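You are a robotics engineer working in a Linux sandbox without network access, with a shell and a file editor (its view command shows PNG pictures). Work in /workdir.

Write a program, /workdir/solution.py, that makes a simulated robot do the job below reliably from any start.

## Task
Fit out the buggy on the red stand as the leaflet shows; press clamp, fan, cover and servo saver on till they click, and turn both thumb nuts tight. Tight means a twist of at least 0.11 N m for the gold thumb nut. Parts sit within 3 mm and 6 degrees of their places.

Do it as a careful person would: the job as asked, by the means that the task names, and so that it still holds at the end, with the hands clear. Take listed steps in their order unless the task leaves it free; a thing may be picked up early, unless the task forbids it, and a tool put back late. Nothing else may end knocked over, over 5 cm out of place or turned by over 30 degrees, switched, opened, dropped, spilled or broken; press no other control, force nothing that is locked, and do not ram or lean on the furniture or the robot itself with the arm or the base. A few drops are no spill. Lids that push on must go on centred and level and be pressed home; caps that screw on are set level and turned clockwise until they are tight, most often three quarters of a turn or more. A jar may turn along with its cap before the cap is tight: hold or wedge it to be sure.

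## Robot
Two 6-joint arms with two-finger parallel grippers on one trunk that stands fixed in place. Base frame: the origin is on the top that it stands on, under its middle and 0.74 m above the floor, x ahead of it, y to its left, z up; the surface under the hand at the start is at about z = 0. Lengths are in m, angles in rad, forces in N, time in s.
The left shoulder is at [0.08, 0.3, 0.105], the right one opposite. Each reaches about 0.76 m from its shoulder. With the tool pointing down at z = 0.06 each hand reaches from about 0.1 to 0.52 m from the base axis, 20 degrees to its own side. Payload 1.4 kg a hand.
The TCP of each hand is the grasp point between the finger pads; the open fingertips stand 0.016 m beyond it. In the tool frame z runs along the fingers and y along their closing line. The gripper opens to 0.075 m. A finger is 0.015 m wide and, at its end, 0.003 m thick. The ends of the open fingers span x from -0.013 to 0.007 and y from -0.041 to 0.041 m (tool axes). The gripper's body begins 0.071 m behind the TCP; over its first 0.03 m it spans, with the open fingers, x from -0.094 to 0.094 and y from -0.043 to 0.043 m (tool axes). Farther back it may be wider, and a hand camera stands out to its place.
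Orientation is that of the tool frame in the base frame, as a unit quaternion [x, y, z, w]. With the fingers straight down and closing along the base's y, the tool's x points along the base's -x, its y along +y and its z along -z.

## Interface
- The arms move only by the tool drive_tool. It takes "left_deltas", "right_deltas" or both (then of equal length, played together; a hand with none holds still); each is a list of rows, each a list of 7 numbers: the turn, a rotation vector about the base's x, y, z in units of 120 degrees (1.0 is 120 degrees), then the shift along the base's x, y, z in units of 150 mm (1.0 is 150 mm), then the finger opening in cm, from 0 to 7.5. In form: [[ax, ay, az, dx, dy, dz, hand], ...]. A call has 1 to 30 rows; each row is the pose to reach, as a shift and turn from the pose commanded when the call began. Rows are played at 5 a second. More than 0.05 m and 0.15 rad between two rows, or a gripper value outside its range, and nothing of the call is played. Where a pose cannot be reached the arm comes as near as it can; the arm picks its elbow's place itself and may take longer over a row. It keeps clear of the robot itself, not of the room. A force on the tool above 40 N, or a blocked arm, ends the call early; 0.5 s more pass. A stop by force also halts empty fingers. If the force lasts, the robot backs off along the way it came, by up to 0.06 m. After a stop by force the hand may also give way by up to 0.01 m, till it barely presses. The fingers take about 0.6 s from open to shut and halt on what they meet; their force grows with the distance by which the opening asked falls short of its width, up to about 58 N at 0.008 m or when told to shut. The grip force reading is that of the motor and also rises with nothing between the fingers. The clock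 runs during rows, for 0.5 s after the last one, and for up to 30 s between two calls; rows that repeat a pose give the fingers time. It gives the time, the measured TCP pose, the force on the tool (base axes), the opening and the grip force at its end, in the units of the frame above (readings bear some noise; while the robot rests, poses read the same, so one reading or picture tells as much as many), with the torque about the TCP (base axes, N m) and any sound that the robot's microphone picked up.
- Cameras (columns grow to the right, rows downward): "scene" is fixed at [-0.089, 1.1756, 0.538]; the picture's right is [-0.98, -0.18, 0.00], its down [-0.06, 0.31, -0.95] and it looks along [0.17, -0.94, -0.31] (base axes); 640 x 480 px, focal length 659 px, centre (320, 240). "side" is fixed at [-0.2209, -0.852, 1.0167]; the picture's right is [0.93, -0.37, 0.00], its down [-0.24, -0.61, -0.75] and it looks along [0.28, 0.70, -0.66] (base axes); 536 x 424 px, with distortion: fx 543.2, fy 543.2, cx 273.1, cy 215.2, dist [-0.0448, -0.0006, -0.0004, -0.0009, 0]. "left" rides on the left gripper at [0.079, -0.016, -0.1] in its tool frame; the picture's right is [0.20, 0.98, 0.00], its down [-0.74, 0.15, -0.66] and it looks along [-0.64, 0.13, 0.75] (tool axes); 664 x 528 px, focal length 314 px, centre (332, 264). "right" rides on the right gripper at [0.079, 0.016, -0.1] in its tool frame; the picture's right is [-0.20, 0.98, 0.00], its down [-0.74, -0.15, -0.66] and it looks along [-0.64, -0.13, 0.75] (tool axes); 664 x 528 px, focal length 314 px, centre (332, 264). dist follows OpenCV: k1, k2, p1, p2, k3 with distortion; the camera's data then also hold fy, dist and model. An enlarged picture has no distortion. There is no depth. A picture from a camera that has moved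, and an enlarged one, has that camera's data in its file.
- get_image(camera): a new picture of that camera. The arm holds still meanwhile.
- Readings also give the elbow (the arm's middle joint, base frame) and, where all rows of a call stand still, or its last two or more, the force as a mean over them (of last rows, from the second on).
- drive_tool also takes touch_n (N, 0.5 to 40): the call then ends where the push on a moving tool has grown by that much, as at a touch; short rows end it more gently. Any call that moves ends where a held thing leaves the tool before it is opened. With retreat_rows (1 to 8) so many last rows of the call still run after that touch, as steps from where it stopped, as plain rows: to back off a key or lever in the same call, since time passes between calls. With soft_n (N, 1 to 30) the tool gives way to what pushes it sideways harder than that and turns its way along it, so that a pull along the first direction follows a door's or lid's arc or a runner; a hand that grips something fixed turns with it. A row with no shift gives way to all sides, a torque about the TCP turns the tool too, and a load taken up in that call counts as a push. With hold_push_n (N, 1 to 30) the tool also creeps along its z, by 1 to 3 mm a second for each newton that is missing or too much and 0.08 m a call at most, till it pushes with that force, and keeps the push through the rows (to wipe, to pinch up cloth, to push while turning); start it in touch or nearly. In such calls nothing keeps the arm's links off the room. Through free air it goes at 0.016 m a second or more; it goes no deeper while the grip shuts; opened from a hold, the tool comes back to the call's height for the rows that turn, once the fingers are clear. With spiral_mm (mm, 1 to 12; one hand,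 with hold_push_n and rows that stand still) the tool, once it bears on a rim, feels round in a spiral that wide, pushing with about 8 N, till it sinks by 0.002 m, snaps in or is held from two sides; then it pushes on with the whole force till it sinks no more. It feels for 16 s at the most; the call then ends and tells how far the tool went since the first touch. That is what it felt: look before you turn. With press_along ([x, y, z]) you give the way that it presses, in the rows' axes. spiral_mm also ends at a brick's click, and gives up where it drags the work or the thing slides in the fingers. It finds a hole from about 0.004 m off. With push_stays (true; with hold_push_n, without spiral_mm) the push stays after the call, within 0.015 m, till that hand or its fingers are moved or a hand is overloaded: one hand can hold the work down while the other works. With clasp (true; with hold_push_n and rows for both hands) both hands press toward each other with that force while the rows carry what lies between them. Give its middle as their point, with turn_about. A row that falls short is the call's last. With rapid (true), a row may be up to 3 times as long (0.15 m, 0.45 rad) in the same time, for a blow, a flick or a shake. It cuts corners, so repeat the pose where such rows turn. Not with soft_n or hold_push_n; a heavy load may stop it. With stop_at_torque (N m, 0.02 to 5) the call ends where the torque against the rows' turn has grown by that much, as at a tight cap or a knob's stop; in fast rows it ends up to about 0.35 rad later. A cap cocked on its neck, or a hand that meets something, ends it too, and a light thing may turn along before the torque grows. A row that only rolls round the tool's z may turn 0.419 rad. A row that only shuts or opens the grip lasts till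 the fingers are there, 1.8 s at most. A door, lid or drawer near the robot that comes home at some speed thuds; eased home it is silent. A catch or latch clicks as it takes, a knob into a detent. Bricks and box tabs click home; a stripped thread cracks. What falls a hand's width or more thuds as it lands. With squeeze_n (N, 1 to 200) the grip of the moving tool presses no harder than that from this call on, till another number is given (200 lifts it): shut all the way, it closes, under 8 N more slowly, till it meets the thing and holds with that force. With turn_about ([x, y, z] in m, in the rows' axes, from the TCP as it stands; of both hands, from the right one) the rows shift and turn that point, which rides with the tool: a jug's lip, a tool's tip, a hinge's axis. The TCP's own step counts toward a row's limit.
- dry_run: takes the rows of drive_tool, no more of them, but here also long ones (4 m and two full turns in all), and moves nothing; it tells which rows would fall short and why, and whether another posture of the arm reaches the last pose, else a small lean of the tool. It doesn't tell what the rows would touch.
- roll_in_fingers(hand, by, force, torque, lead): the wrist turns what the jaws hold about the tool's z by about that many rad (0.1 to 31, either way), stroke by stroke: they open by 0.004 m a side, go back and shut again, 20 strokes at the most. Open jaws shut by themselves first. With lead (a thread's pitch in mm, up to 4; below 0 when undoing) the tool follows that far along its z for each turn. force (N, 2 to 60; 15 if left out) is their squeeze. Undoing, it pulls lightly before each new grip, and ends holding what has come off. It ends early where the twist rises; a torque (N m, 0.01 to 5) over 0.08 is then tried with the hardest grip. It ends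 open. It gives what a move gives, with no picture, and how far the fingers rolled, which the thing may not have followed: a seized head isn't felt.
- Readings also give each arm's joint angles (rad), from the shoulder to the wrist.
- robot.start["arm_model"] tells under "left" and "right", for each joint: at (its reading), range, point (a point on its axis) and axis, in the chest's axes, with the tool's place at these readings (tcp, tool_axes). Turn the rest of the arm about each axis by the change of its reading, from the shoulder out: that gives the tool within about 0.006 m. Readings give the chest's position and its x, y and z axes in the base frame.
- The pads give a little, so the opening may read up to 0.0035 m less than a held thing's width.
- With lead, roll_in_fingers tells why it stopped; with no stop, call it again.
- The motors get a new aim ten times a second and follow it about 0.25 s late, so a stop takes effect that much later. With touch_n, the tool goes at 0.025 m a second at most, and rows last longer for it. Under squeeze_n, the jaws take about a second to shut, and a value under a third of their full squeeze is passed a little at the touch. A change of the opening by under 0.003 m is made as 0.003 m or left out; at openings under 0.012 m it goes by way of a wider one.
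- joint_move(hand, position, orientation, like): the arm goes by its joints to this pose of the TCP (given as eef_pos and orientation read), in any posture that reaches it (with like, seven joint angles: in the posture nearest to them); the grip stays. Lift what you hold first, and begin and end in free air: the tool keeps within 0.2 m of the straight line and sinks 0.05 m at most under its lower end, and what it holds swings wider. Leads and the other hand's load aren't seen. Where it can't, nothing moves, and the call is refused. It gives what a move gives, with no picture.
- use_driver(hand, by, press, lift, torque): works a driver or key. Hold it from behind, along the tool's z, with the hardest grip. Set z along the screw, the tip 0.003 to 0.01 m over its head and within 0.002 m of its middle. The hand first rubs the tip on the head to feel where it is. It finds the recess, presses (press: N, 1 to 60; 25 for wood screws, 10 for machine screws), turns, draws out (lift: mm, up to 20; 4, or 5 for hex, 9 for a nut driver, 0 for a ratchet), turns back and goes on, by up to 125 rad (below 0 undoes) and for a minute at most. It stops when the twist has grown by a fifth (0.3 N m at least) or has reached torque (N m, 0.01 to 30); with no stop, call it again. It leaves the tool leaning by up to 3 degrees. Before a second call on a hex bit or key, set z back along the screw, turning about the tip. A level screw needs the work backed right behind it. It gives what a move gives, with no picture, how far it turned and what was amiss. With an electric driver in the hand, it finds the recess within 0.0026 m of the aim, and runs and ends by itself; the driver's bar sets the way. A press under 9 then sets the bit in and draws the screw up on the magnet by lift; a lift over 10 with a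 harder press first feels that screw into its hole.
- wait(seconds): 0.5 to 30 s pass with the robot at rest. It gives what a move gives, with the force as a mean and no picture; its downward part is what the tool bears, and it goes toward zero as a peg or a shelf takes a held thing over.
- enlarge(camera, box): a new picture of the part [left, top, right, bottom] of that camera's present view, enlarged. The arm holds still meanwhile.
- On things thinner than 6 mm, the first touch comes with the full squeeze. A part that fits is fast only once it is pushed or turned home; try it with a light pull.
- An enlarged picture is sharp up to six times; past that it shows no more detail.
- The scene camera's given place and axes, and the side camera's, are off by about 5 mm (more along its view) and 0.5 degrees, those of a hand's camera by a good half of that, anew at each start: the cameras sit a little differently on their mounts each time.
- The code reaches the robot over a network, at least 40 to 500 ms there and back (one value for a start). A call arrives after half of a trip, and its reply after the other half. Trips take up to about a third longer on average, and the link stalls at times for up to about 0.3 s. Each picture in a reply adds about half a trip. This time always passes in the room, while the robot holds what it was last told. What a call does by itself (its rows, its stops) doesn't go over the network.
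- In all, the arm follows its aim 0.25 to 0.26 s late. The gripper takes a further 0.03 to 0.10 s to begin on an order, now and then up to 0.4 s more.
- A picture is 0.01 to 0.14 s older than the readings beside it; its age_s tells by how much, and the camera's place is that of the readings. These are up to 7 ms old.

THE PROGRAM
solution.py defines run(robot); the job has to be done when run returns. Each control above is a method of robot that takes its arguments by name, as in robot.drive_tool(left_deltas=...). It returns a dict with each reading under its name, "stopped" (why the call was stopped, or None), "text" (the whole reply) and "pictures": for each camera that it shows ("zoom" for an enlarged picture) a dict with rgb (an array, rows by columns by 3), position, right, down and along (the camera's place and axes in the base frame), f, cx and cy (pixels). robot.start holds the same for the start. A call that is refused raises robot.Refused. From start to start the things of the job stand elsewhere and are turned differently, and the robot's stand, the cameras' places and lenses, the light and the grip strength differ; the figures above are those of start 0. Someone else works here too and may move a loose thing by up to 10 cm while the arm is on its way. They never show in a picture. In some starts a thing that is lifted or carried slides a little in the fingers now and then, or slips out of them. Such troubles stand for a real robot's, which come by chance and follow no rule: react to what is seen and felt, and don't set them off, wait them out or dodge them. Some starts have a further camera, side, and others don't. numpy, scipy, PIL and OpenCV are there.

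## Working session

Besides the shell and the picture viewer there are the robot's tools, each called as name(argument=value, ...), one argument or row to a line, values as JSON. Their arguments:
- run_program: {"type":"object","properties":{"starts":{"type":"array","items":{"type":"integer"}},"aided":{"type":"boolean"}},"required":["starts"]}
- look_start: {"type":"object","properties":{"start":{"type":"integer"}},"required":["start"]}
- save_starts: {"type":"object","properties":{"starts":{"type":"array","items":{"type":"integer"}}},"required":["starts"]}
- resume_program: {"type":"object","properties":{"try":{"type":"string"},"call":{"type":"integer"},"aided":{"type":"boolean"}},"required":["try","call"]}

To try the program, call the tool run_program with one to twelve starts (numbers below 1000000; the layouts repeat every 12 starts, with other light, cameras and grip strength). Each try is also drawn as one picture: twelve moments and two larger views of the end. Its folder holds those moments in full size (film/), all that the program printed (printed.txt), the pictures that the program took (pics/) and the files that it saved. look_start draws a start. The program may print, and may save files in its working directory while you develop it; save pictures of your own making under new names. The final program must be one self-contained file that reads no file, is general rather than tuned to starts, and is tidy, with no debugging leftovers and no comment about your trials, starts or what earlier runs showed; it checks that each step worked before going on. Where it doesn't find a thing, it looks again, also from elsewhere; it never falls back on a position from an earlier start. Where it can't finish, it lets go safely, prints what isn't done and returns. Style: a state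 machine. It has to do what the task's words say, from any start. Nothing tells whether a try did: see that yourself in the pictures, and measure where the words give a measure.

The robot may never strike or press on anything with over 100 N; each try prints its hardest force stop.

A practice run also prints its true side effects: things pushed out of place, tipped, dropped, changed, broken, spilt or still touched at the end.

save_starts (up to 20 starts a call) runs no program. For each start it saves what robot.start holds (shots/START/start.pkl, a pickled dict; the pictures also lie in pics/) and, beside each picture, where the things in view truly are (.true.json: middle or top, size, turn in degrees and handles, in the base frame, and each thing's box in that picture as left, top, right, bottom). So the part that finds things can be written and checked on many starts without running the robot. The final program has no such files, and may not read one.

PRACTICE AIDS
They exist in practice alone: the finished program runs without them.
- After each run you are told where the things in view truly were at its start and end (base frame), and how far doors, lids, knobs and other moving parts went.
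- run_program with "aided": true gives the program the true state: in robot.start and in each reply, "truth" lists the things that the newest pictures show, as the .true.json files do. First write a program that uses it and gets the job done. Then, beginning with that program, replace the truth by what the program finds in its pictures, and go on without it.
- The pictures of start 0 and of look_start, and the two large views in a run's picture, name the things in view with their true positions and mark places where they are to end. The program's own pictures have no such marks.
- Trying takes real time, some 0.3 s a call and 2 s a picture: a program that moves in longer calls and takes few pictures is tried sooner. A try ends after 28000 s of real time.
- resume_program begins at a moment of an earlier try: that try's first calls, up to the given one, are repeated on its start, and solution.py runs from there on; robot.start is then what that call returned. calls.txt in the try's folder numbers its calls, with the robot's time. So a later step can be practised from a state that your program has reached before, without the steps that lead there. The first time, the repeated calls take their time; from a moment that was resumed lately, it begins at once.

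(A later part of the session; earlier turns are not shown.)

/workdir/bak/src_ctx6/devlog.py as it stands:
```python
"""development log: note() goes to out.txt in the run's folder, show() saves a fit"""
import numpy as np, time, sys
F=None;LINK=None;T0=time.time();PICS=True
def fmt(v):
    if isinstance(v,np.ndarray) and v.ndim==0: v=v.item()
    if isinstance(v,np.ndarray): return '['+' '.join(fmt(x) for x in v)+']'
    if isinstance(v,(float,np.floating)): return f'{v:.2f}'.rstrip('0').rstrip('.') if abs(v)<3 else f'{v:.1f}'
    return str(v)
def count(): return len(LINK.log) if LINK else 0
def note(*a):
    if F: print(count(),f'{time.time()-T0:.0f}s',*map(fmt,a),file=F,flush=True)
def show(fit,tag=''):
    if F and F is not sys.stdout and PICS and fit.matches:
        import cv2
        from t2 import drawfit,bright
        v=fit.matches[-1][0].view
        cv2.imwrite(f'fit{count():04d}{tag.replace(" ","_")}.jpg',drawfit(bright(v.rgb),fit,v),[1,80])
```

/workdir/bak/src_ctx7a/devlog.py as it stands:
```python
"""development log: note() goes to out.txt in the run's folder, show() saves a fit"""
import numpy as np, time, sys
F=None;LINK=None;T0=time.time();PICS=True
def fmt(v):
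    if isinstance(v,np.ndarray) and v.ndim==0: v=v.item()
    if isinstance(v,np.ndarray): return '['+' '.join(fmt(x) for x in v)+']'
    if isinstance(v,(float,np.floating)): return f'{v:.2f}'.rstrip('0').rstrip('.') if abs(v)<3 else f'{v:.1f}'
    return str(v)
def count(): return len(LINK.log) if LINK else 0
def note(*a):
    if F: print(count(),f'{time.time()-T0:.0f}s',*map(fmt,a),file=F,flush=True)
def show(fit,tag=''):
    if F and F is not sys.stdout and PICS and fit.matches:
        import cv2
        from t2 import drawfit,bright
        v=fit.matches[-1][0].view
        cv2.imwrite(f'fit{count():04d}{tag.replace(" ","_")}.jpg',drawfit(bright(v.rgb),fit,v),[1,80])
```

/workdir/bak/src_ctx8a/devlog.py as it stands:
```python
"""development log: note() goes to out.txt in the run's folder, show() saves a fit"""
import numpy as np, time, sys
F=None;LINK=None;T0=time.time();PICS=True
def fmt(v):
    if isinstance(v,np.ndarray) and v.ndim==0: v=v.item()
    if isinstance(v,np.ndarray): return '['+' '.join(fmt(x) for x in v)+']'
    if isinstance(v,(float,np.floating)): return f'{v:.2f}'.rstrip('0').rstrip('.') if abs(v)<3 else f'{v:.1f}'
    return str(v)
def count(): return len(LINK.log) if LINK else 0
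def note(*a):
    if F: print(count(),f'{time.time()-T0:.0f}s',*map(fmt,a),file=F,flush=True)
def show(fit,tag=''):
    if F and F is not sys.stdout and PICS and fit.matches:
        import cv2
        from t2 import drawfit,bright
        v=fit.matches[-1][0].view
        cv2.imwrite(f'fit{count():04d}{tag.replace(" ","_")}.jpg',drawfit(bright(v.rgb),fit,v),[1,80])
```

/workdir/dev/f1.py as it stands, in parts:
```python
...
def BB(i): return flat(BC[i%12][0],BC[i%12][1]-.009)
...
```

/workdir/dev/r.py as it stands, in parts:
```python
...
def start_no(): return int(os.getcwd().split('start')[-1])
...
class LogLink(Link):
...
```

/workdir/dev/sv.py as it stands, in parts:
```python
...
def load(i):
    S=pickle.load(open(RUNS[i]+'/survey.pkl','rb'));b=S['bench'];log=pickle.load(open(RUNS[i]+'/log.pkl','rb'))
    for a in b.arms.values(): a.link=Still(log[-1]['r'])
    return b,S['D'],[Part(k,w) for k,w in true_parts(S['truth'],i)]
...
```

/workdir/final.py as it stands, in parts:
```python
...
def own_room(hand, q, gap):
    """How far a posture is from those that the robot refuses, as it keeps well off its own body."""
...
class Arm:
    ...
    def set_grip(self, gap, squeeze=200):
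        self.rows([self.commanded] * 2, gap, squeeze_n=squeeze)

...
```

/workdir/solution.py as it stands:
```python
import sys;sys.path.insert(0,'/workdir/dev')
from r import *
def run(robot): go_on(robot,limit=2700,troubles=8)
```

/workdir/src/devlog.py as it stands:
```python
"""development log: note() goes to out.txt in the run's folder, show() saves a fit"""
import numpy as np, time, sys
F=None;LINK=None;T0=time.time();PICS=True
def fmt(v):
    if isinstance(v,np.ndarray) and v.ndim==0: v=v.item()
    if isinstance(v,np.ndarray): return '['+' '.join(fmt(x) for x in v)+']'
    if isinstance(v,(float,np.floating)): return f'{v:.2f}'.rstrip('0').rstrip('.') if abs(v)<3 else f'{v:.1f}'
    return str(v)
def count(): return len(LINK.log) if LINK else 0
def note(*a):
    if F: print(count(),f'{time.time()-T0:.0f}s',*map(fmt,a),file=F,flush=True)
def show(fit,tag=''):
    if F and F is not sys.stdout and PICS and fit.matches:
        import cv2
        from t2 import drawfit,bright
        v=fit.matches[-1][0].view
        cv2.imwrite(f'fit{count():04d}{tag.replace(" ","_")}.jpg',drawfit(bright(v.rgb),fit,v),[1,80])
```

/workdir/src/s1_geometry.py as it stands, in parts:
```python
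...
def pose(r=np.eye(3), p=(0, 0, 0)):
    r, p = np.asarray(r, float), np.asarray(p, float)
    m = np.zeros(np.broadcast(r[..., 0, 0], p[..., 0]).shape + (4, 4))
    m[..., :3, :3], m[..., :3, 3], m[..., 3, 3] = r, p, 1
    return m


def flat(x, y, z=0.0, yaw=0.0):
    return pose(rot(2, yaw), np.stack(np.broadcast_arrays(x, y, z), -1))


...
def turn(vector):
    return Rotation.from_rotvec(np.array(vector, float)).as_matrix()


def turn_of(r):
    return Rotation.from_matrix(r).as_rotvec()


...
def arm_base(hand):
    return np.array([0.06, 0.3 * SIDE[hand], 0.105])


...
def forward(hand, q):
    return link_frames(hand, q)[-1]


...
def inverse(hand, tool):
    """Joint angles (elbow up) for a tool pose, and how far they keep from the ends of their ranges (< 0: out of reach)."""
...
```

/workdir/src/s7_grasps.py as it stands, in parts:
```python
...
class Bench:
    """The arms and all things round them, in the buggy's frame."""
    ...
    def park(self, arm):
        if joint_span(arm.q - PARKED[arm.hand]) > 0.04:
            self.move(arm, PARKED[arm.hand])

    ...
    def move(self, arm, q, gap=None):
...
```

```bash
cd /workdir && cat src/s8_sighting.py; grep -n "KEEP_OUT" -A8 src/s3_models.py | head -40; cat dev/d7.py
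```

```text
from s7_grasps import *  # DEV

# ----------------------------------------------------------------------------------------------------------------------
# Sightings: of the fingers, of the buggy, and of parts whose place is roughly known
# ----------------------------------------------------------------------------------------------------------------------
FAR_HALF = [166, 0, 498, 264]


def corners_round(kind, where, pad=0.012):
    return apply(where, np.array(list(itertools.product(*zip(kind.shape.low - pad, kind.shape.high + pad)))))


def zoom_on(arm, points, most=4.0):
    return box_round(apply(inv(arm.tool() @ arm.mount), points), 1.3, most)


def fit_mount(sight):
    """Finds how the camera sits on the hand from where the fingers show."""
    arm, shape, guess = sight.arm, sight.hand[0], inv(camera_mount(sight.arm.hand))
    starts = [best_shift(sight.views[0], shape, shifted(guess, Z * depth * MM), reach=20) for depth in range(-9, 10, 3)]
    fits = [Fit(sight.views, shape, guess, [0.004] * 3 + [0.006] * 3, (), (12, 6, 3, 3), start=where)
            for where, _ in sorted(starts, key=lambda start: -start[1])[:3]]
    fit = max(fits, key=lambda fit: fit.score)
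    note('mount', arm.hand, fit.score, step_of(inv(guess) @ fit.where) * 1000)  # DEV
    arm.mount = inv(fit.where)
    sight.camera = arm.tool(sight.q) @ arm.mount
    return fit.score


def fit_buggy(bench, sight):
    """Fits the buggy in a sight and lets the arm learn from it; gives the buggy's pose as the arm believed it, or None."""
    arm, view, guess = sight.arm, sight.views[0], inv(sight.camera)
    others = sight.seen([part.thing for part in bench.parts if part is not arm.load])
    others += [(arm.load.kind.shape, inv(arm.mount) @ arm.held)] if arm.load else []
    starts = [guess]
    if len(arm.fixes) < 3:
        axis = unit(apply(guess, BUGGY.middle))
        shifts = [best_shift(view, BUGGY, pose(turn(axis * k * 2.5 * DEG)) @ guess, others, 60) for k in range(-4, 5)]
        starts = [where for where, _ in sorted(shifts, key=lambda shift: -shift[1])[:3]]
    elif len(arm.fixes) < 8:
        starts = [best_shift(view, BUGGY, guess, others, 24)[0], guess]
    finest = max(view.f for view in sight.views)
    for start in starts:
        fit = Fit(sight.views, BUGGY, guess, arm.doubt(sight) * 9, others, (0.025 * finest, 0.014 * finest, 6, 3.5), start)
        note('buggy', arm.hand, fit.score, fit.points, step_of(sight.camera @ fit.where) * 1000); show(fit, 'b')  # DEV
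        if fit.score > 0.6 and fit.points > 80:
            arm.learn(sight.q, fit)
            sight.camera, sight.located = inv(fit.where), True
            return arm.tool(sight.q) @ arm.mount @ fit.where
    return None


def free_views(bench, arm, targets, distances, elevations, margin, count):
    """Some postures, drawn by chance, in which the arm's camera faces one of the targets and the arm has room."""
    azimuths = np.arange(12) * 30 * DEG + bench.random.random()
    cameras = cameras_facing(np.zeros(3), distances, np.radians(elevations), azimuths)
    cameras = shifted(bench.random.choice(cameras, 4000), bench.random.choice(targets, 4000))
    q, reach = arm.solve(cameras @ inv(arm.mount))
    q, space, found = q[reach > 0.06], bench.planned_space(arm, None), []
    for first in range(0, len(q), 100):
        if len(found) < count:
            found += list(q[first:first + 100][space.all(q[first:first + 100]) > margin])
    return found[:count]


def calibrate(bench, arm, fixes):
    """Shows the arm the buggy from several sides, till it knows where its hand truly is; yields the sights."""
    for _ in range(3 * fixes):
        if len(arm.fixes) >= fixes:
            return
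        if len(arm.fixes) < 2:
            views = free_views(bench, arm, [Z * 0.05], [0.3, 0.33], [50, 65, 80], 0.05, 30)
        else:
            targets = bench.random.uniform((-0.06, -0.1, 0.05), (0.06, 0.1, 0.05), (30, 3))
            views = free_views(bench, arm, targets, [0.2, 0.24, 0.3], [35, 45, 55, 70, 85], 0.035, 30)
        if views:
            known = np.array([q for q, *_ in arm.fixes] or [arm.q])
            sign = 1 if arm.fixes else -1
            bench.travel(arm, max(views, key=lambda q: sign * norm(known - q).min()), OPEN)
            sight = arm.look([None, FAR_HALF])
            if not arm.fixes:
                fit_mount(sight)
            if fit_buggy(bench, sight) is not None:
                yield sight
    raise Trouble(f'the {arm.hand} camera does not make out the buggy')


def fit_part(bench, sight, part, spread, search=0.0, shaded=False):
    """Fits a part near its believed pose; the spread is in the world's axes, the search an angle in the picture."""
    view, shape, guess = sight.views[-1], part.kind.shape, inv(sight.camera) @ part.where
    others = sight.seen([thing for thing in bench.things(part) if thing[0].exact])
    middle, fits = pose(part.where[:3, :3].T, shape.middle), []

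    def fitted(start):
        return Fit([view], shape, guess, covariance_in(middle, spread), others, (view.f * 0.015, 8, 5), start, shaded)

    for yaw in (0, -6, 6, -12, 12) if search and part.kind is not NUT else (0,):
        start = guess @ middle @ flat(0, 0, 0, yaw * DEG) @ inv(middle)
        fits.append(fitted(best_shift(view, shape, start, others, view.f * search)[0] if search else start))
        if fits[-1].score > 0.8:
            break
    if search and part.kind in (STRAP, PACK):
        where = max(fits, key=lambda fit: fit.score).where
        fits += [fitted(where @ flat(0, slide * MM)) for slide in (-28, -21, -14, -7, 7, 14, 21, 28)]
    fit = max(fits, key=lambda fit: fit.score)
    note('part', part.kind.name, fit.score, fit.points, (sight.camera @ fit.where - part.where)[:3, 3] * 1000, turn_of((sight.camera @ fit.where @ inv(part.where))[:3, :3]) / DEG); show(fit, 'p')  # DEV
    return fit


def fit_placed(bench, sight, part, seat):
    """Fits a part that has been let go on its seat. It may also lie on the rim, with one side or with all."""
    kind, fits = part.kind, []
    rises = [pose(turn(np.cross(side, Z) * kind.rim / (2 * side @ side)), Z * kind.rim / 2) for side in sides(kind)]
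    for off in [np.eye(4), pose(p=Z * (kind.drop if kind is NUT else kind.rim))] + rises:
        part.where = seat @ off
        fits.append(fit_part(bench, sight, part, [0.002] * 3 + [0.02, 0.02, 0.06], 0.03 * bool(fits), True))
        if fits[0].score > 0.93:
            break
    fit = max(fits, key=lambda fit: fit.score + 0.03 * (fit is fits[0]))
    part.where = sight.camera @ fit.where
    return fit


def sides(kind):
    """The middles of those sides of a part that can get caught on a rim."""
    axes = {MOTOR: [X], PACK: [Y], STRAP: [Y], SAVER: [], NUT: []}.get(kind, [X, Y])
    return [sign * axis * (kind.shape.high - kind.shape.low) / 2 for axis in axes for sign in (-1, 1)]


def is_home(kind, where, seat):
    """Whether a part lies flat on its seat."""
    off = inv(seat) @ where
    heights = apply(off, [*sides(kind), np.zeros(3)])[:, 2]
    note('home?', heights.max() * 1000, np.ptp(heights) * 1000, off[:2, 3] * 1000, yaw_of(off) / DEG)  # DEV
    return (max(heights.max(), np.ptp(heights)) < np.clip(0.6 * kind.rim, 0.0024, 0.0036) and norm(off[:2, 3]) < 0.0045
            and (kind is NUT or abs(yaw_of(off)) < 6 * DEG))


def fit_load(bench, sight):
    """Fits the part in the hand. The fingers centre it and square it up along their closing line, but it may have slid."""
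    arm, view, shape = sight.arm, sight.views[-1], sight.arm.load.kind.shape
    others = sight.seen([thing for thing in bench.things(arm.load) if thing[0].exact])
    spin, down = 0.1 if arm.load.kind is SAVER else 0.015, unit(-sight.tool[2, :3] * (1, 0, 1))

    def fitted(slide, tilt, looseness):
        held = pose(p=TIP + slide * down) @ pose(rot(1, tilt)) @ pose(p=-TIP) @ arm.held
        spread = [0.002 * looseness, 0.0004, 0.001 * looseness, 0.012, 0.04 * looseness, spin]
        prior = covariance_in(inv(held) @ pose(p=TIP), spread)
        return Fit([view], shape, inv(arm.mount) @ held, prior, others, (view.f * 0.02, 8, 5), shaded=True)

    fit = fitted(0, 0, 1)
    if fit.score < 0.75:
        tried = [(slide * MM, 0) for slide in (4, 8, 12, 16)] + [(0, tilt * DEG) for tilt in (-25, -12, 12, 25)]
        other = max((fitted(*guess, 2.5) for guess in tried), key=lambda fit: fit.score)
        fit = other if other.score > fit.score + 0.1 else fit
    note('load', arm.load.kind.name, fit.score, fit.points, (arm.mount @ fit.where - arm.held)[:3, 3] * 1000, turn_of((arm.mount @ fit.where @ inv(arm.held))[:3, :3]) / DEG); show(fit, 'l')  # DEV
    return fit
174:KEEP_OUT = [(Shape([], [block('any', 96, 222, (0, 59)), ball('any', 136, (0, 0, 98))]), flat(*arm_base(hand)[:2]))
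175-            for hand in HANDS]
176:KEEP_OUT.append((Shape([], [disc('any', 2, 120, 0, 48), disc('any', 2, 92, 48, 83), rod('any', (0, 0, 50), (-172, 0, 555), 60)]),
177-                 np.eye(4)))
178-FINGERTIP = 0.016
179-FINGER_SECTIONS = ((16, -5, 6, 0, 3.1), (-10.6, -29.9, 6.3, 1.3, 7.7), (-53.4, -64.8, 6.8, 3.3, 25.2), (-60, -90, 6.9, 3.6, 25.2))
180-
181-
182-def finger_solids(gap):
183-    """One finger in the tool's frame; each section gives z, the span in x and the span outward from the closing plane."""
184-    rings = [[(x, gap / 2 + y, z) for x in (back, front) for y in (inner, outer)]
from ck import *
import re
def qof(r,h):
    a=Arm.__new__(Arm);a.hand=h;a.link=Still(r);return a.q
def parts(hand,q,gap):
    frames=link_frames(hand,q);upper,fore,wrist,neck,palm,_=arm_spheres(hand,frames,0)
    fingers=placed(frames[6],np.pad(finger_cloud(gap,FINGER_EDGES),((0,0),(0,1))))
    out=[]
    for s in (wrist-(0,0,0,.012),palm[:-2]-(0,0,0,.006),palm[-2:]-(0,0,0,.006),fingers):
        out+=[(distance_to(KEEP_OUT,s[:,:3])-s[:,3]).min(),sphere_gap(s,upper)-.005]
    return np.array(out)*1000
if __name__=='__main__':
  for d in sorted(glob.glob('/workdir/runs/038*')+glob.glob('/workdir/runs/037*')):
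    L=pickle.load(open(d+'/log.pkl','rb'))
    for e in L:
        if e and 'robot\'s body' in e['r'].get('text',''):
            h='left' if 'left_deltas' in e['args'] else 'right';r=e['r'];q=qof(r,h);g=r[h+'_opening']
            print(d[-2:],e['n'],h,q.round(2),round(g*1000),(forward(h,q)[:3,3]-arm_base(h)).round(3),parts(h,q,g).round(),re.search('short by.*?rad',r['text'])[0][9:],len(e['args'][h+'_deltas']))
```

```bash
cd /workdir && sed -n 1,330p src/s7_grasps.py
```

```text
from s6_arm import *  # DEV

# ----------------------------------------------------------------------------------------------------------------------
# What is known of the bench, and the choice of grasps
# ----------------------------------------------------------------------------------------------------------------------
TIP = np.array([0.0005, 0, FINGERTIP])
PARKED = {hand: np.array([0.9 * SIDE[hand], -0.3, 1.2, 1.3, 0, 0]) for hand in HANDS}


class Part:
    def __init__(self, kind, where):
        self.kind, self.where, self.seat = kind, where, None

    @property
    def thing(self):
        return self.kind.shape, self.where

    @property
    def middle(self):
        return apply(self.where, self.kind.shape.middle)


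class Bench:
    """The arms and all things round them, in the buggy's frame."""

    def __init__(self, arms):
        self.arms, self.parts, self.buggy, self.table = arms, [], [], None
        self.random = np.random.default_rng(0)

    def fixtures(self):
        feet = [(ARM_FOOT, arm.base @ pose(p=arm_base(hand) * (1, 1, 0))) for hand, arm in self.arms.items()]
        return [*self.buggy, (MAST, self.arms['left'].base), *feet]

    def things(self, without=None):
        return self.fixtures() + [self.table.clutter] + [part.thing for part in self.parts if part is not without]

    def screens(self, camera, lens, arm=None, q=None):
        """The pixels of a picture that known things take up. A hand's camera is given with its arm and that arm's posture."""
        things = [(shape, inv(camera) @ where) for shape, where in self.fixtures() + [part.thing for part in self.parts]]
        spheres = [arm_spheres(other.hand, other.frames(other.q), OPEN) for other in self.arms.values() if other is not arm]
        if arm:
            spheres.append(arm_spheres(arm.hand, arm.frames(q), 0)[:2])
            things.append((hand_shape(round(arm.gap / MM)), inv(arm.mount)))
        return lens.cover(things, placed(inv(camera), np.vstack(sum(spheres, []))))

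    def other(self, arm):
        return next(other for other in self.arms.values() if other is not arm)

    def space(self, arm, gap=0.0):
        other = self.other(arm)
        spheres = np.vstack(arm_spheres(other.hand, other.frames(other.q), OPEN))
        load = apply(arm.held, skin(arm.load.kind)) if arm.load else None
        return Space(arm, self.things(arm.load), spheres, max(gap, arm.gap), load)

    def park(self, arm):
        if joint_span(arm.q - PARKED[arm.hand]) > 0.04:
            self.move(arm, PARKED[arm.hand])

    def travel(self, arm, q, gap=None):
        """Moves an arm to a posture, once the other one is out of the way."""
        self.park(self.other(arm))
        self.move(arm, q, gap)

    def move(self, arm, q, gap=None):
        way = self.space(arm, gap or 0.0).route(arm.q, q)
        if way is None:
            raise Trouble(f'the {arm.hand} arm has no free way')
        arm.sag = np.zeros(6)
        arm.follow([posture for corner in way[1:-1] for posture in (corner, corner)] + [q], gap)
        if joint_span(arm.q - q) > 0.012:
            note('off after travel', (arm.q - q) * 1000)  # DEV
            arm.relax()
            arm.follow([q])

    def planned_space(self, arm, without):
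        """The room that an arm will have once the other one is parked."""
        other = self.other(arm)
        spheres = np.vstack(arm_spheres(other.hand, other.frames(PARKED[other.hand]), OPEN))
        return Space(arm, self.things(without), spheres, OPEN)


@functools.cache
def skin(kind):
    """Points all over a part."""
    points = np.vstack([kind.shape.surface(6 * MM)[0], kind.shape.corners])
    return points[np.unique(np.rint(points / (4 * MM)), axis=0, return_index=True)[1]]


@functools.cache
def grasps(kind):
    """All ways to hold a kind of part, its symmetry aside: the tool's poses in its frame, the widths, the costs, and the
    further costs of seating it that way. The saver's arm is best seen where it points to the camera's side."""
    most = 138 if len(kind.rests) > 1 else 48
    tilts = np.arange(-most, most + 1, 6) * DEG
    found = []
    for number, (heading, width, places) in enumerate(kind.grips + kind.pinches):
        firm = number < len(kind.grips)
        for (rank, place), spin in itertools.product(enumerate(places), (0, np.pi) if kind.turns == 1 else (0,)):
            r = rot(2, np.pi / 2 - heading + spin) @ DOWN @ rot(1, tilts)
            cost = 0.25 * (rank > 0) + min((norm(place[:2]) / 0.02) ** 2, 1 + norm(place[:2]) / 0.03) + (not firm)
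            tools = pose(r, place - r @ TIP + Z * 0.0055 * np.abs(np.sin(tilts))[:, None] * (kind is STRAP))
            found += [(tool, width, cost, 2.5 * (kind is SAVER and tool[1, 0] < 0) if firm else np.inf) for tool in tools]
    if kind is MOTOR:
        rolls = [pose(p=0.018 * Z) @ pose(rot(0, angle * DEG)) @ pose(p=-0.018 * Z) for angle in (-32, -16, 16, 32)]
        found += [(roll @ tool, width, cost + 0.5, 0) for roll in rolls for tool, width, cost, _ in found[::2]]
    return tuple(map(np.array, zip(*found)))


def shortage(room, enough):
    """A cost that begins where the room is less than enough and grows as it runs out."""
    return np.where(room > 0, 6 * np.maximum(1 - room / enough, 0) ** 2, np.inf)


def lean_costs(tools):
    lean = np.arccos(np.clip(-tools[..., 2, 2], -1, 1))
    return np.where(lean < 75 * DEG, (lean / 0.5) ** 2, np.inf)


def table_costs(hand, tools):
    """The cost of the hand's lean and of its nearness to the table."""
    palm = palm_spheres(hand)
    heights = [tools[..., 2, :3] @ points.T + tools[..., 2, 3:] for points in (palm[:, :3], finger_cloud(0.03)[::2])]
    return (lean_costs(tools) + shortage((heights[0] - palm[:, 3]).min(-1) - 0.002, 0.012)
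            + shortage(heights[1].min(-1) - 0.0003, 0.002))


def failure_costs(arm, tools):
    """Poses like those in which something has gone wrong are the last to be tried again."""
    gaps = [apart(failed, tools) for failed in arm.failures]
    return sum(3 * np.exp(-(distance / 0.03) ** 2 - (angle / 0.35) ** 2) for distance, angle in gaps)


def hold_costs(space, tools, widths, seated=False):
    """How hard it is to have the hand in these poses, and by how much each finger can then open."""
    shape = tools.shape[:-2]
    tools, widths = tools.reshape(-1, 4, 4), np.broadcast_to(widths, shape).ravel()
    q, margin = space.arm.solve(tools)
    costs = shortage(margin - 0.02, 0.12) + lean_costs(tools) * (3 if seated else 1) + failure_costs(space.arm, tools)
    plays, enough = np.zeros(len(tools)), 0.002 if seated else 0.005
    for width in np.unique(widths):
        use = np.nonzero(np.isfinite(costs) & (widths == width))[0]
        if len(use):
            space.gap = min(OPEN, width + 0.012)
            costs[use] += shortage(space.body(q[use]) - 0.002, 0.012)
            costs[use] += shortage(apply(tools[use], finger_cloud(width, FINGER_EDGES))[..., 2].min(-1) - 0.0003, 0.002)
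            use = use[np.isfinite(costs[use])]
        if len(use):
            shut, narrow, wide = [space.fingers(tools[use], width + 2 * play) for play in (0, 0.003, 0.007)]
            options = [shortage(np.minimum(shut, narrow) - 0.0005, enough) + 0.7,
                       shortage(np.min([shut, narrow, wide], 0) - 0.0005, enough)]
            costs[use] += np.min(options, 0)
            plays[use] = np.where(options[0] < options[1], 0.003, 0.007)
    return costs.reshape(shape), plays.reshape(shape)


def along(offsets, spacing=0.004):
    """Points on the way from the origin through some others."""
    ends = [np.zeros(3), *offsets]
    return np.vstack([np.linspace(a, b, int(norm(b - a) / spacing) + 2)[1:] for a, b in zip(ends, ends[1:])])


def ways_out(tool, loaded):
    """Ways on which the hand may leave a pose, as offsets from it, the plainest first."""
    back = -tool[:3, 2]
    level = unit(np.cross(tool[:3, 1], Z))
    level = level if level @ back >= 0 else -level
    for height in (0.045, 0.03, 0.07):
        yield [Z * height]
        if back[2] < 0.99:
            yield [back * height]
    for length in (0.02, 0.04, 0.06, 0.09, 0.13):
        for angle in (0, 25, -25, 50, -50, 75, -75, 110, -110, 180) if loaded else (0, 180):
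            slide = rot(2, angle * DEG) @ level * length + Z * 0.003
            yield [Z * 0.003, slide, slide + Z * 0.035]


def way_out(space, tool, gap, load=None, part=None):
    """The best way between a pose and free air, and its cost. The open fingers have to pass the part."""
    space.gap, space.load = gap, None if load is None else np.c_[load, np.zeros(len(load))]
    best = np.inf, None
    for rank, offsets in enumerate(ways_out(tool, load is not None)):
        if 0.04 * rank >= best[0]:
            break
        tools = pose(tool[:3, :3], tool[:3, 3] + along(offsets))
        q, margin = space.arm.solve(tools)
        if margin.min() < 0.02:
            continue
        cost = 0.04 * rank + shortage(space.all(q[-1:])[0] - 0.006, 0.012)
        rooms = (lambda: space.fingers(tools[1:]).min(),
                 lambda: space.body(q).min() / 2,
                 lambda: distance_to(space.things, apply(tools[1:], load), 0.02).min() + 0.001 if part is None
                 else space.fingers(tools, things=[part]).min() + 0.003)
        for room in rooms:
            if cost < best[0]:
                cost += shortage(room(), 0.005)
        if cost < best[0]:
            best = cost, offsets
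    space.load = None
    return best


class Hold:
    """A grasp of a part at one place, with the opening of the fingers and the ways of the open and the loaded hand."""

    def __init__(self, space, kind, index, where, seated=False):
        self.arm, self.index, self.where, self.seated = space.arm, index, where, seated
        self.grasp, self.width, cost, _ = [values[index] for values in grasps(kind)]
        self.tool = shifted(where @ self.grasp, Z * (kind.drop + 0.0015) * seated)
        room_cost, play = hold_costs(space, self.tool, self.width, seated)
        self.gap, self.cost = min(OPEN, self.width + 2 * play), (cost + room_cost) * (1.5 if seated else 1)
        if np.isfinite(self.cost):
            cost, self.open_way = way_out(space, self.tool, self.gap, part=(kind.shape, where))
            self.cost += cost
        if np.isfinite(self.cost):
            lift = Z * (kind.entry + 0.003) * seated
            cost, way = way_out(space, shifted(self.tool, lift), self.width, apply(inv(self.grasp), skin(kind)))
            self.cost, self.loaded_way = self.cost + cost, way and [lift + offset for offset in way]


def rough_costs(space, kind, places, seated=False):
    """The cost of each grasp (columns) at each place (rows), the ways in and out aside."""
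    tools, widths, costs, seating_costs = grasps(kind)
    room_costs = hold_costs(space, shifted(places[:, None] @ tools, Z * (kind.drop + 0.0015) * seated), widths, seated)[0]
    return (room_costs + costs + seating_costs) * 1.5 if seated else room_costs + costs


def cheapest(rough, exact, tries=8):
    """Works out the choices with the least rough costs till none can be better; `exact` gives a cost and a result."""
    best = np.inf, None
    for count, index in enumerate(np.argsort(rough)[:4 * tries]):
        if rough[index] >= best[0] - 0.3 or count >= tries and best[1] is not None:
            break
        best = min(best, exact(index), key=lambda choice: choice[0])
    return best


class Options:
    """An arm's grasps of a part at one place, rated roughly; they are worked out in full on demand."""

    def __init__(self, space, kind, where, seated=False):
        self.space, self.kind, self.seated, self.holds = space, kind, seated, {}
        self.places = where @ kind.alike
        self.table = rough_costs(space, kind, self.places, seated)
        self.costs = self.table.min(0)

    def work_out(self, index, row):
        return Hold(self.space, self.kind, index, self.places[row], self.seated)

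    def hold(self, index):
        """The cost of a grasp, and the grasp."""
        def exact(row):
            hold = self.work_out(index, row)
            return hold.cost, hold

        if index not in self.holds:
            self.holds[index] = cheapest(self.table[:, index], exact, 1)
        return self.holds[index]


NUT_GAP = 0.03


def turning_arc(space, seat):
    """The longest free run of tool poses clockwise round a stud. The hand leans so that the wrist is over the stud."""
    r, space.gap = DOWN @ rot(1, -14 * DEG), NUT_GAP
    tools = seat @ flat(0, 0, 0.0055, -np.arange(96) * 7.5 * DEG) @ pose(r, -r @ TIP)
    q, margin = space.arm.solve(tools)
    free = (margin > 0.05) & (space.body(q) > 0.005) & (space.fingers(tools) > 0.002)
    runs = ndimage.label(free)[0]
    return tools[free & (runs == np.bincount(runs, free).argmax())]


# ----------------------------------------------------------------------------------------------------------------------
# Moves: straight to the goal, or by way of a free place on the table for another grasp or the other arm
# ----------------------------------------------------------------------------------------------------------------------
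STAGING_COST, WORST_HOLD = 2.0, 6.0


def openness_costs(bench, points, without):
    """How hard it is to get at things that lie at these points of the table."""
    room = distance_to(bench.things(without), points[:, None] * (1, 1, 0) + Z * [[0.012], [0.045], [0.09]]).min(1)
    room = np.minimum(room, bench.table.openness(points) + 0.02)
    reach = np.array([norm((points - apply(arm.base, arm_base(hand)))[:, :2]) for hand, arm in bench.arms.items()])
    far = (np.maximum(np.maximum(0.22 - reach, reach - 0.44), 0) / 0.05) ** 2
    return shortage(room - 0.012, 0.06) + far.min(0)


def table_grid(step):
    x, y = np.meshgrid(np.arange(-0.3, 0.3, step), np.arange(-0.36, 0.36, step))
    return np.c_[x.ravel(), y.ravel(), 0 * x.ravel()]


def free_places(bench, part, away):
    """Poses on the open table, well away from some points, in which a part may be put down, and their costs."""
    points = table_grid(0.025)
    costs = openness_costs(bench, points, part) + norm(points - part.middle)
    costs += sum(shortage(norm((points - point)[:, :2]) - 0.12, 0.08) for point in away)
    chosen = []
    for k in np.argsort(costs)[:np.count_nonzero(costs < costs.min() + 3)]:
        if all(norm(points[k] - points[j]) > 0.04 for j in chosen):
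            chosen.append(k)
    yaws = np.arange(18) * 20 * DEG
    places = flat(points[chosen, :1], points[chosen, 1:2], 0, yaws)[:, :, None] @ part.kind.rests
    costs = np.broadcast_to(costs[chosen, None, None], places.shape[:3]).ravel()
    places = places.reshape(-1, 4, 4)
    room = distance_to(bench.things(part), apply(places, skin(part.kind)[::9])).min(-1)
    return places, costs + shortage(room - 0.01, 0.02)


def reach_costs(arm, tools):
    """A quick guess at how awkward tool poses are."""
    local = inv(arm.base) @ tools
    margin = inverse(arm.hand, local)[1]
    near = norm((local[..., :3, 3] - arm_base(arm.hand))[..., :2]) - 0.12
    return shortage(margin - 0.03, 0.15) + shortage(near, 0.1) + table_costs(arm.hand, tools)


def resting(kind, where):
    """The pose on the table that lies nearest to a given one."""
    rest = kind.rests[np.argmax(kind.rests[:, 2, :3] @ where[2, :3])]
    turned = flat(0, 0, 0, yaw_of(where @ inv(rest))) @ rest
    return shifted(turned, (apply(where, kind.shape.middle) - apply(turned, kind.shape.middle)) * (1, 1, 0))


def release_poses(kind, places, grasp):
    """A part that is turned over is let go on an edge, where it rights itself, so that the hand need not lean so far."""
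    if len(kind.rests) == 1:
        return places
    tools = places @ grasp
    lean = np.arctan2(-tools[..., 2, 0], -tools[..., 2, 2])
```

```bash
cd /workdir && cat dev/ck.py; cd dev && python d7.py; cat d6.py
```

```text
"""offline loading of a checkpoint: ck('025/ck376') -> job-like object with a still link"""
from r import *
class Still:
    def __init__(s,state): s.state=state;s.clicks=0
def ck(path):
    f=glob.glob('/workdir/runs/'+path.replace('/','*/')+'.pkl')[0];D=pickle.load(open(f,'rb'));n=int(path.split('ck')[-1])
    log=pickle.load(open(os.path.dirname(f)+'/log.pkl','rb'));job=Aided.__new__(Aided)
    if isinstance(D,Bench): job.bench=D
    else: job.__dict__.update(D[0] if isinstance(D[0],dict) else D[0].__dict__)
    for a in job.bench.arms.values(): a.link=Still(log[n-1]['r'])
    mend(job);return job
49 462 left [ 0.93 -0.44  2.62  1.01  0.18 -1.58] 29 [ 0.137  0.062 -0.082] [ 50.  68.  25.  57.  67. 982.   8.  75.] 0.004 m and 0.0 rad 4
49 470 left [ 0.03 -0.52  2.41  1.27 -0.12  1.89] 45 [ 0.148  0.066 -0.026] [ 50.  98.  37.  46.  67. 982.  20.  37.] 0.01 m and 0.0 rad 26
49 477 left [ 0.04 -0.52  2.43  1.24 -0.11  1.86] 45 [ 0.148  0.065 -0.032] [ 50.  95.  36.  47.  67. 982.  21.  40.] 0.006 m and 0.052 rad 7
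49 484 left [ 0.04 -0.52  2.41  1.27 -0.12  1.9 ] 45 [ 0.148  0.067 -0.025] [ 50.  98.  37.  45.  67. 982.  19.  36.] 0.014 m and 0.017 rad 12
49 491 left [ 0.04 -0.52  2.41  1.28 -0.11  1.9 ] 45 [ 0.145  0.066 -0.024] [ 50.  98.  36.  44.  67. 982.  18.  34.] 0.017 m and 0.0 rad 9
49 498 left [ 0.04 -0.53  2.41  1.28 -0.12  1.9 ] 45 [ 0.147  0.066 -0.024] [ 50.  98.  36.  45.  67. 982.  19.  35.] 0.016 m and 0.017 rad 12
49 505 left [ 0.04 -0.52  2.42  1.26 -0.11  1.88] 45 [ 0.146  0.065 -0.029] [ 50.  96.  35.  45.  67. 982.  19.  37.] 0.009 m and 0.0 rad 12
52 302 left [-1.5   0.13  2.    1.04 -0.02  1.73] 19 [ 0.069 -0.289 -0.057] [ 50. 965.  29. 986.  67. 982.  19. 995.] 0.009 m and 0.0 rad 4
52 378 left [-1.58 -0.43  2.42  1.38 -0.63 -1.81] 48 [ 0.063 -0.115 -0.035] [ 50.  89.  31.  43.  51. 114.  10.  37.] 0.006 m and 0.0 rad 20
54 399 left [ 0.58 -0.47  2.58  1.04  0.07 -0.99] 60 [ 0.122  0.022 -0.077] [50. 75. 20. 44. 66. 88.  4. 43.] 0.008 m and 0.0 rad 10
54 409 left [ 0.58 -0.47  2.57  1.03  0.07 -0.98] 60 [ 0.126  0.024 -0.075] [50. 77. 23. 46. 67. 89.  7. 44.] 0.011 m and 0.0 rad 13
54 419 left [ 0.6  -0.45  2.58  1.04  0.07 -0.96] 60 [ 0.12   0.025 -0.077] [50. 76. 19. 44. 66. 85.  3. 42.] 0.013 m and 0.0 rad 10
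54 427 left [ 0.27 -0.59  2.46  1.21 -0.01 -1.29] 60 [ 0.135 -0.005 -0.036] [ 50.  92.  35.  49.  67. 119.  16.  38.] 0.008 m and 0.035 rad 15
54 434 left [ 0.27 -0.59  2.46  1.21 -0.01 -1.29] 60 [ 0.134 -0.005 -0.036] [ 50.  92.  34.  49.  67. 119.  15.  37.] 0.007 m and 0.017 rad 22
54 441 left [ 0.25 -0.59  2.46  1.21 -0.01 -1.32] 60 [ 0.135 -0.008 -0.036] [ 50.  92.  36.  50.  67. 122.  17.  39.] 0.007 m and 0.017 rad 15
54 450 left [ 0.61 -0.46  2.58  1.04  0.07 -0.95] 60 [ 0.12   0.027 -0.077] [50. 76. 19. 44. 66. 84.  3. 42.] 0.014 m and 0.0 rad 10
54 460 left [ 0.6  -0.45  2.57  1.04  0.07 -0.97] 60 [ 0.122  0.026 -0.076] [50. 77. 21. 45. 66. 86.  5. 43.] 0.014 m and 0.0 rad 10
54 469 left [ 0.56 -0.47  2.58  1.04  0.07 -1.  ] 60 [ 0.124  0.02  -0.076] [50. 75. 21. 45. 67. 90.  5. 43.] 0.007 m and 0.0 rad 10
55 360 left [-0.3  -0.6   2.6   1.05 -0.2  -1.05] 11 [ 0.112 -0.039 -0.076] [50. 70. 12. 39. 44. 80. 18. 57.] 0.004 m and 0.0 rad 3
from g1 import *
import re
from scipy.optimize import least_squares
sets=[]
for run,gap in(('019',.075),('020',.02)):
    M=[]
    for Q,t in pickle.load(open(glob.glob(f'/workdir/runs/{run}*')[0]+'/dry.pkl','rb')):
        m=re.search(r'short: row ([\d, ]+) \(row \d+: ([^;]*);',t)
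        if m and 'body' in m[2]:
            k=int(m[1].split(',')[0])-1
            if k>7: M.append((Q[k-1]+Q[k])/2)
    q=np.array(M);F=link_frames('left',q);q=q[F[6][:,1,3]>.11];F=link_frames('left',q)
    up,fore,wrist,neck,palm,fing=arm_spheres('left',F,gap);C=finger_cloud(gap);C=C[C[:,2]>-.061]
    sets.append((q,gap,F,up,np.concatenate([wrist,neck],1),palm[:,:-2],palm[:,-2:],placed(F[6],np.c_[C,0*C[:,0]])))
O=arm_base('left')*(1,1,0)
def boxd(s,hx,hy,top):
    p=s[...,:3]-O;d=np.stack([np.abs(p[...,0])-hx,np.abs(p[...,1])-hy,p[...,2]-top],-1)
    return (norm(np.maximum(d,0))+np.minimum(d.max(-1),0)-s[...,3]).min(-1)
def cyl(F,s,x,hx,hy,z,hz):
    p=apply(inv(F[0]),s[...,:3]);d=np.stack([np.abs(p[...,0]-x)-hx,np.abs(p[...,1])-hy,np.abs(p[...,2]-z)-hz],-1)
    return (norm(np.maximum(d,0))+np.minimum(d.max(-1),0)-s[...,3]).min(-1)
def G(p):
    p=p*MM
    return np.hstack([np.array([[boxd(x,*p[:3])-p[3]-e,cyl(F,x,*p[4:9])-p[3]-e,sphere_gap(x,up)-p[9]-e] for x,e in((wrist,p[10]),(palm,p[11]),(cam,p[12]),(fing,0))]).reshape(12,-1)*1000 for q,gap,F,up,wrist,palm,cam,fing in sets])
if __name__=='__main__':
  p0=np.array([37,101,50,10,10,40,35,-10,40,5,0,0,0.])
  r=least_squares(lambda p:np.r_[G(p).min(0),(p-p0)*.02],p0,loss='soft_l1',f_scale=4);print(r.cost,r.x.round())
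  g=G(r.x);m=g.min(0);n=len(sets[0][0]);print(np.percentile(m[:n],[0,5,25,50,75,95,100]).round(),np.percentile(m[n:],[0,5,25,50,75,95,100]).round())
  for j in range(12):
    u=g.argmin(0)==j
    if u.any(): print('   ',['wrist','palm','cam','fing'][j//3],['box','col','up'][j%3],u.sum(),np.percentile(m[u],[0,10,50,90,100]).round())
```

```bash
cd /workdir && ls runs/019* runs/020*; cat runs/020*/solution.py 2>/dev/null | head -40; python - <<'E'
import pickle,glob
D=pickle.load(open(glob.glob('/workdir/runs/020*')[0]+'/dry.pkl','rb'))
print(len(D))
for Q,t in D[:6]: print(Q.shape,t[:400]);print()
E
sed -n 150,223p src/s3_models.py
```

```text
runs/019_start1:
calls.txt
dry.pkl
film
film.png
out.txt
pics
printed.txt
solution.py

runs/020_start1:
calls.txt
dry.pkl
film
film.png
out.txt
pics
printed.txt
solution.py
import sys; sys.path.insert(0,'/workdir/dev')
from r import *
def run(robot):
    L=LogLink(robot);rng=np.random.default_rng(0);out=[];t0=time.time()
    A={h:Arm(L,h) for h in HANDS};b=Bench(A)
    for a in A.values(): a.origin=inv(BB(start_no()))
    b.park(A['right']);b.move(A['left'],np.array([0,0,1.4,1.5,0,0.]))
    h='left';a=A[h];n=0;a.set_grip(.02);a.set_grip(.02)
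    while len(out)<500 and time.time()-t0<420:
        az=rng.uniform(-1.4,1.2);z=rng.uniform(.016,.12) if rng.random()<.5 else .02
        lean=rng.uniform(0,55)*DEG;d=rng.uniform(0,6.3)
        R=turn(lean*np.array([np.cos(d),np.sin(d),0]))@rot(2,rng.uniform(-np.pi,np.pi))@DOWN
        r=np.linspace(.22,.06,22);T=pose(R,arm_base(h)*(1,1,0)+np.c_[r*np.cos(az),r*np.sin(az),0*r+z])
        q,m=inverse(h,T);bad=np.nonzero(m<.02)[0];k=bad[0] if len(bad) else 22
        if k<12: continue
        Q=np.vstack([np.linspace(a.commanded,q[0],9)[1:-1],q[:k]])
        start,tools=forward(h,a.commanded),forward(h,Q)
        rows=np.c_[turn_of(tools[:,:3,:3]@start[:3,:3].T)/(120*DEG),(tools[:,:3,3]-start[:3,3])/.15,np.full(len(Q),2.)]
        try: rep=robot.dry_run(left_deltas=rows.tolist())
        except robot.Refused as e: note('refused',e);continue
        out.append((Q,rep['text']))
        pass
    pickle.dump(out,open('dry.pkl','wb'));note(len(out))
500
(29, 6) left hand would fall short: row 8, 9, 19, 20, 21, 22, 23, 24, 25, 26, 27, 28, 29 (row 8: the arm would meet the robot's body; short by 0.006 m and 0.035 rad; no clear posture reaches the last pose from here)

(28, 6) left hand would fall short: row 8, 9, 10, 11, 12, 13, 14, 15, 16, 17, 18, 19, 20, 21, 22, 23, 24, 25, 26, 27, 28 (row 8: the arm would meet the robot's body; short by 0.015 m and 0.035 rad; no clear posture reaches the last pose from here)

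(29, 6) left hand would fall short: row 20, 21, 22, 23, 24, 25, 26, 27, 28, 29 (row 20: the arm would meet the robot's body; short by 0.005 m and 0.0 rad; no clear posture reaches the last pose from here)

(29, 6) left hand would fall short: row 26, 27, 28, 29 (row 26: the arm would meet the robot's body; short by 0.007 m and 0.0 rad; no clear posture reaches the last pose from here)

(29, 6) left hand would fall short: row 17, 18, 19, 20, 21, 22, 23, 24, 25, 26, 27, 28, 29 (row 17: the arm would meet the robot's body; short by 0.011 m and 0.0 rad; no clear posture reaches the last pose from here)

(29, 6) left hand would fall short: row 16, 17, 18, 19, 20, 21, 22, 23, 24, 25, 26, 27, 28, 29 (row 16: the arm would meet the robot's body; short by 0.009 m and 0.0 rad; no clear posture reaches the last pose from here)

                pinches=[(0, 47, spots([0], (-36, 36, -47, 47, -58, 58), [9]))])


def strap_kind():
    shape = Shape([block('blue', 20, 178, (0, 2.4)), block('blue', 11.4, 43.3, (2.4, 13.1))],
                  [block('blue', 2.5, 126, (2.4, 4))] + [disc('any', 2, 8, 0, 2.45, (0, y), 12) for y in (-80, 80)])
    return Kind('strap', shape, [(-36, 0, 67)], [(0, 11.5, spots([0], (0, -13, 13), [6]))], 11, turns=2)


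def nut_kind():
    rough = [disc('any', 2, 6, 11.6, 12.05, sides=12), disc('any', 2, 12, 0, 1.8, sides=12)]
    shape = Shape([disc('gold', 2, 20, 1.8, 12, sides=24)], rough)
    return Kind('thumb nut', shape, [(-36, -80, 70), (-36, 80, 70)], [(0, 20, spots([0], [0], (4, 6)))], 8, turns=24, drop=4.5)


MOTOR, CLAMP, CONTROLLER, FAN, RECEIVER, COVER, SERVO, SAVER, PACK, STRAP, NUT = KIT = (
    motor_kind(), clamp_kind(), controller_kind(), fan_kind(), receiver_kind(), cover_kind(), servo_kind(), saver_kind(),
    pack_kind(), strap_kind(), nut_kind())

# ----------------------------------------------------------------------------------------------------------------------
# The robot's own shape
# ----------------------------------------------------------------------------------------------------------------------
MAST = Shape([], [disc('any', 2, 104, 0, 40), disc('any', 2, 76, 40, 75), rod('any', (0, 0, 50), (-172, 0, 555), 44)])
ARM_FOOT = Shape([], [block('any', 74, 202, (0, 4)), disc('any', 2, 76, 0, 130)])
KEEP_OUT = [(Shape([], [block('any', 96, 222, (0, 59)), ball('any', 136, (0, 0, 98))]), flat(*arm_base(hand)[:2]))
            for hand in HANDS]
KEEP_OUT.append((Shape([], [disc('any', 2, 120, 0, 48), disc('any', 2, 92, 48, 83), rod('any', (0, 0, 50), (-172, 0, 555), 60)]),
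                 np.eye(4)))
FINGERTIP = 0.016
FINGER_SECTIONS = ((16, -5, 6, 0, 3.1), (-10.6, -29.9, 6.3, 1.3, 7.7), (-53.4, -64.8, 6.8, 3.3, 25.2), (-60, -90, 6.9, 3.6, 25.2))


def finger_solids(gap):
    """One finger in the tool's frame; each section gives z, the span in x and the span outward from the closing plane."""
    rings = [[(x, gap / 2 + y, z) for x in (back, front) for y in (inner, outer)]
             for z, back, front, inner, outer in FINGER_SECTIONS]
    return [('hand', np.array(a + b)) for a, b in zip(rings, rings[1:])]


@functools.lru_cache(maxsize=40)
def hand_shape(gap):
    """The gripper as its camera sees it, with the fingers `gap` mm apart."""
    body = [block('any', (-94, 9), gap + 50, (-71, -60.1)), block('any', (-94, 9), 90, (-95, -71))]
    return Shape(mirrored(finger_solids(gap), 1), body)


def beads(start, end, radius):
    """Spheres (x, y, z, radius) along a line, from mm to m."""
    count = int(norm(np.subtract(end, start)) / radius) + 2
    return np.c_[np.linspace(start, end, count), np.full(count, radius)] * MM


def finger_points():
    finger = Shape(finger_solids(0) + [block('hand', (-94, 9), (0, 25), (-71, -60))])
    fine, coarse = finger.surface(3 * MM)[0], finger.surface(9 * MM)[0]
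    points = np.vstack([fine[fine[:, 2] > -0.004], coarse[coarse[:, 2] <= -0.004], finger.corners])
    return points[np.unique(np.rint(points / (2 * MM)), axis=0, return_index=True)[1]]


FINGER_POINTS = finger_points()
FINGER_EDGES = np.vstack([np.linspace(*np.split(corners, 2), 3).reshape(-1, 3) for _, corners in finger_solids(0)]) * MM
LINK_SPHERES = (
    (1, beads((0, 0, 40), (0, 0, 264), 38)),
    (2, np.vstack([beads((0, 0, 0), (-55, 0, 30), 46), beads((-60, 0, 60), (-60, 0, 245), 37)])),
    (3, np.vstack([beads((0, 0, 0), (0, 0, 74), 42), beads((-40, 0, 74), (-62, 0, 74), 42)])),
    (5, beads((0, 0, 20), (0, 0, 62), 32)),
)


@functools.cache
def palm_spheres(hand):
    rows = [beads((-82, y, -84), (-3, y, -84), 15) for y in (-32, -11, 11, 32)]
    y = -16 * SIDE[hand]
    return np.vstack(rows + [beads((-15, y, -124), (66, y, -116), 11), beads((82, y, -106), (86, y, -108), 19)])
```

```bash
cd /workdir && cp -r src bak/src_ctx9a && cat > solution.py <<'E'
import sys; sys.path.insert(0,'/workdir/dev')
from r import *
def run(robot):
    s=start_no();L=LogLink(robot);rng=np.random.default_rng(s);out=[];t0=time.time()
    gap,mast={14:(.01,0),15:(.035,0),16:(.062,0),17:(.015,1),18:(.055,1)}[s]
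    A={h:Arm(L,h) for h in HANDS};b=Bench(A)
    for a in A.values(): a.origin=inv(BB(start_no()))
    b.table=types.SimpleNamespace(clutter=(MAST,flat(5,5)))
    b.park(A['right']);b.move(A['left'],np.array([-.6*mast,0,1.4,1.5,0,0.]))
    h='left';a=A[h];n=0;a.set_grip(gap);a.set_grip(gap)
    while len(out)<600 and time.time()-t0<330:
        az=rng.uniform(-.3,1.3) if mast else rng.uniform(-1.3,1.2);z=rng.uniform(.016,.16) if rng.random()<.6 else .02
        lean=rng.uniform(0,42)*DEG;d=rng.uniform(0,6.3)
        R=turn(lean*np.array([np.cos(d),np.sin(d),0]))@rot(2,rng.uniform(-np.pi,np.pi))@DOWN
        r=np.arange(.3,.02,-.004);T=pose(R,arm_base(h)*(1,1,0)*(1-mast)+np.c_[r*np.cos(az),r*np.sin(az),0*r+z])
        q,m=inverse(h,T);room=own_room(h,q,gap);k=np.nonzero(room<.04)[0]
        if not len(k) or k[0]==0: continue
        k=k[0];q,m=q[k:k+22],m[k:k+22];bad=np.nonzero(m<.02)[0];k=bad[0] if len(bad) else len(q)
        if k<12: continue
        Q=np.vstack([np.linspace(a.commanded,q[0],9)[1:-1],q[:k]])
        start,tools=forward(h,a.commanded),forward(h,Q)
        rows=np.c_[turn_of(tools[:,:3,:3]@start[:3,:3].T)/(120*DEG),(tools[:,:3,3]-start[:3,3])/.15,np.full(len(Q),gap*100)]
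        try: rep=robot.dry_run(left_deltas=rows.tolist())
        except robot.Refused as e: note('refused',e);continue
        out.append((Q,rep['text']))
    pickle.dump((a.gap,mast,out),open('dry.pkl','wb'));note(len(out))
E
```

```text
(no output)
```

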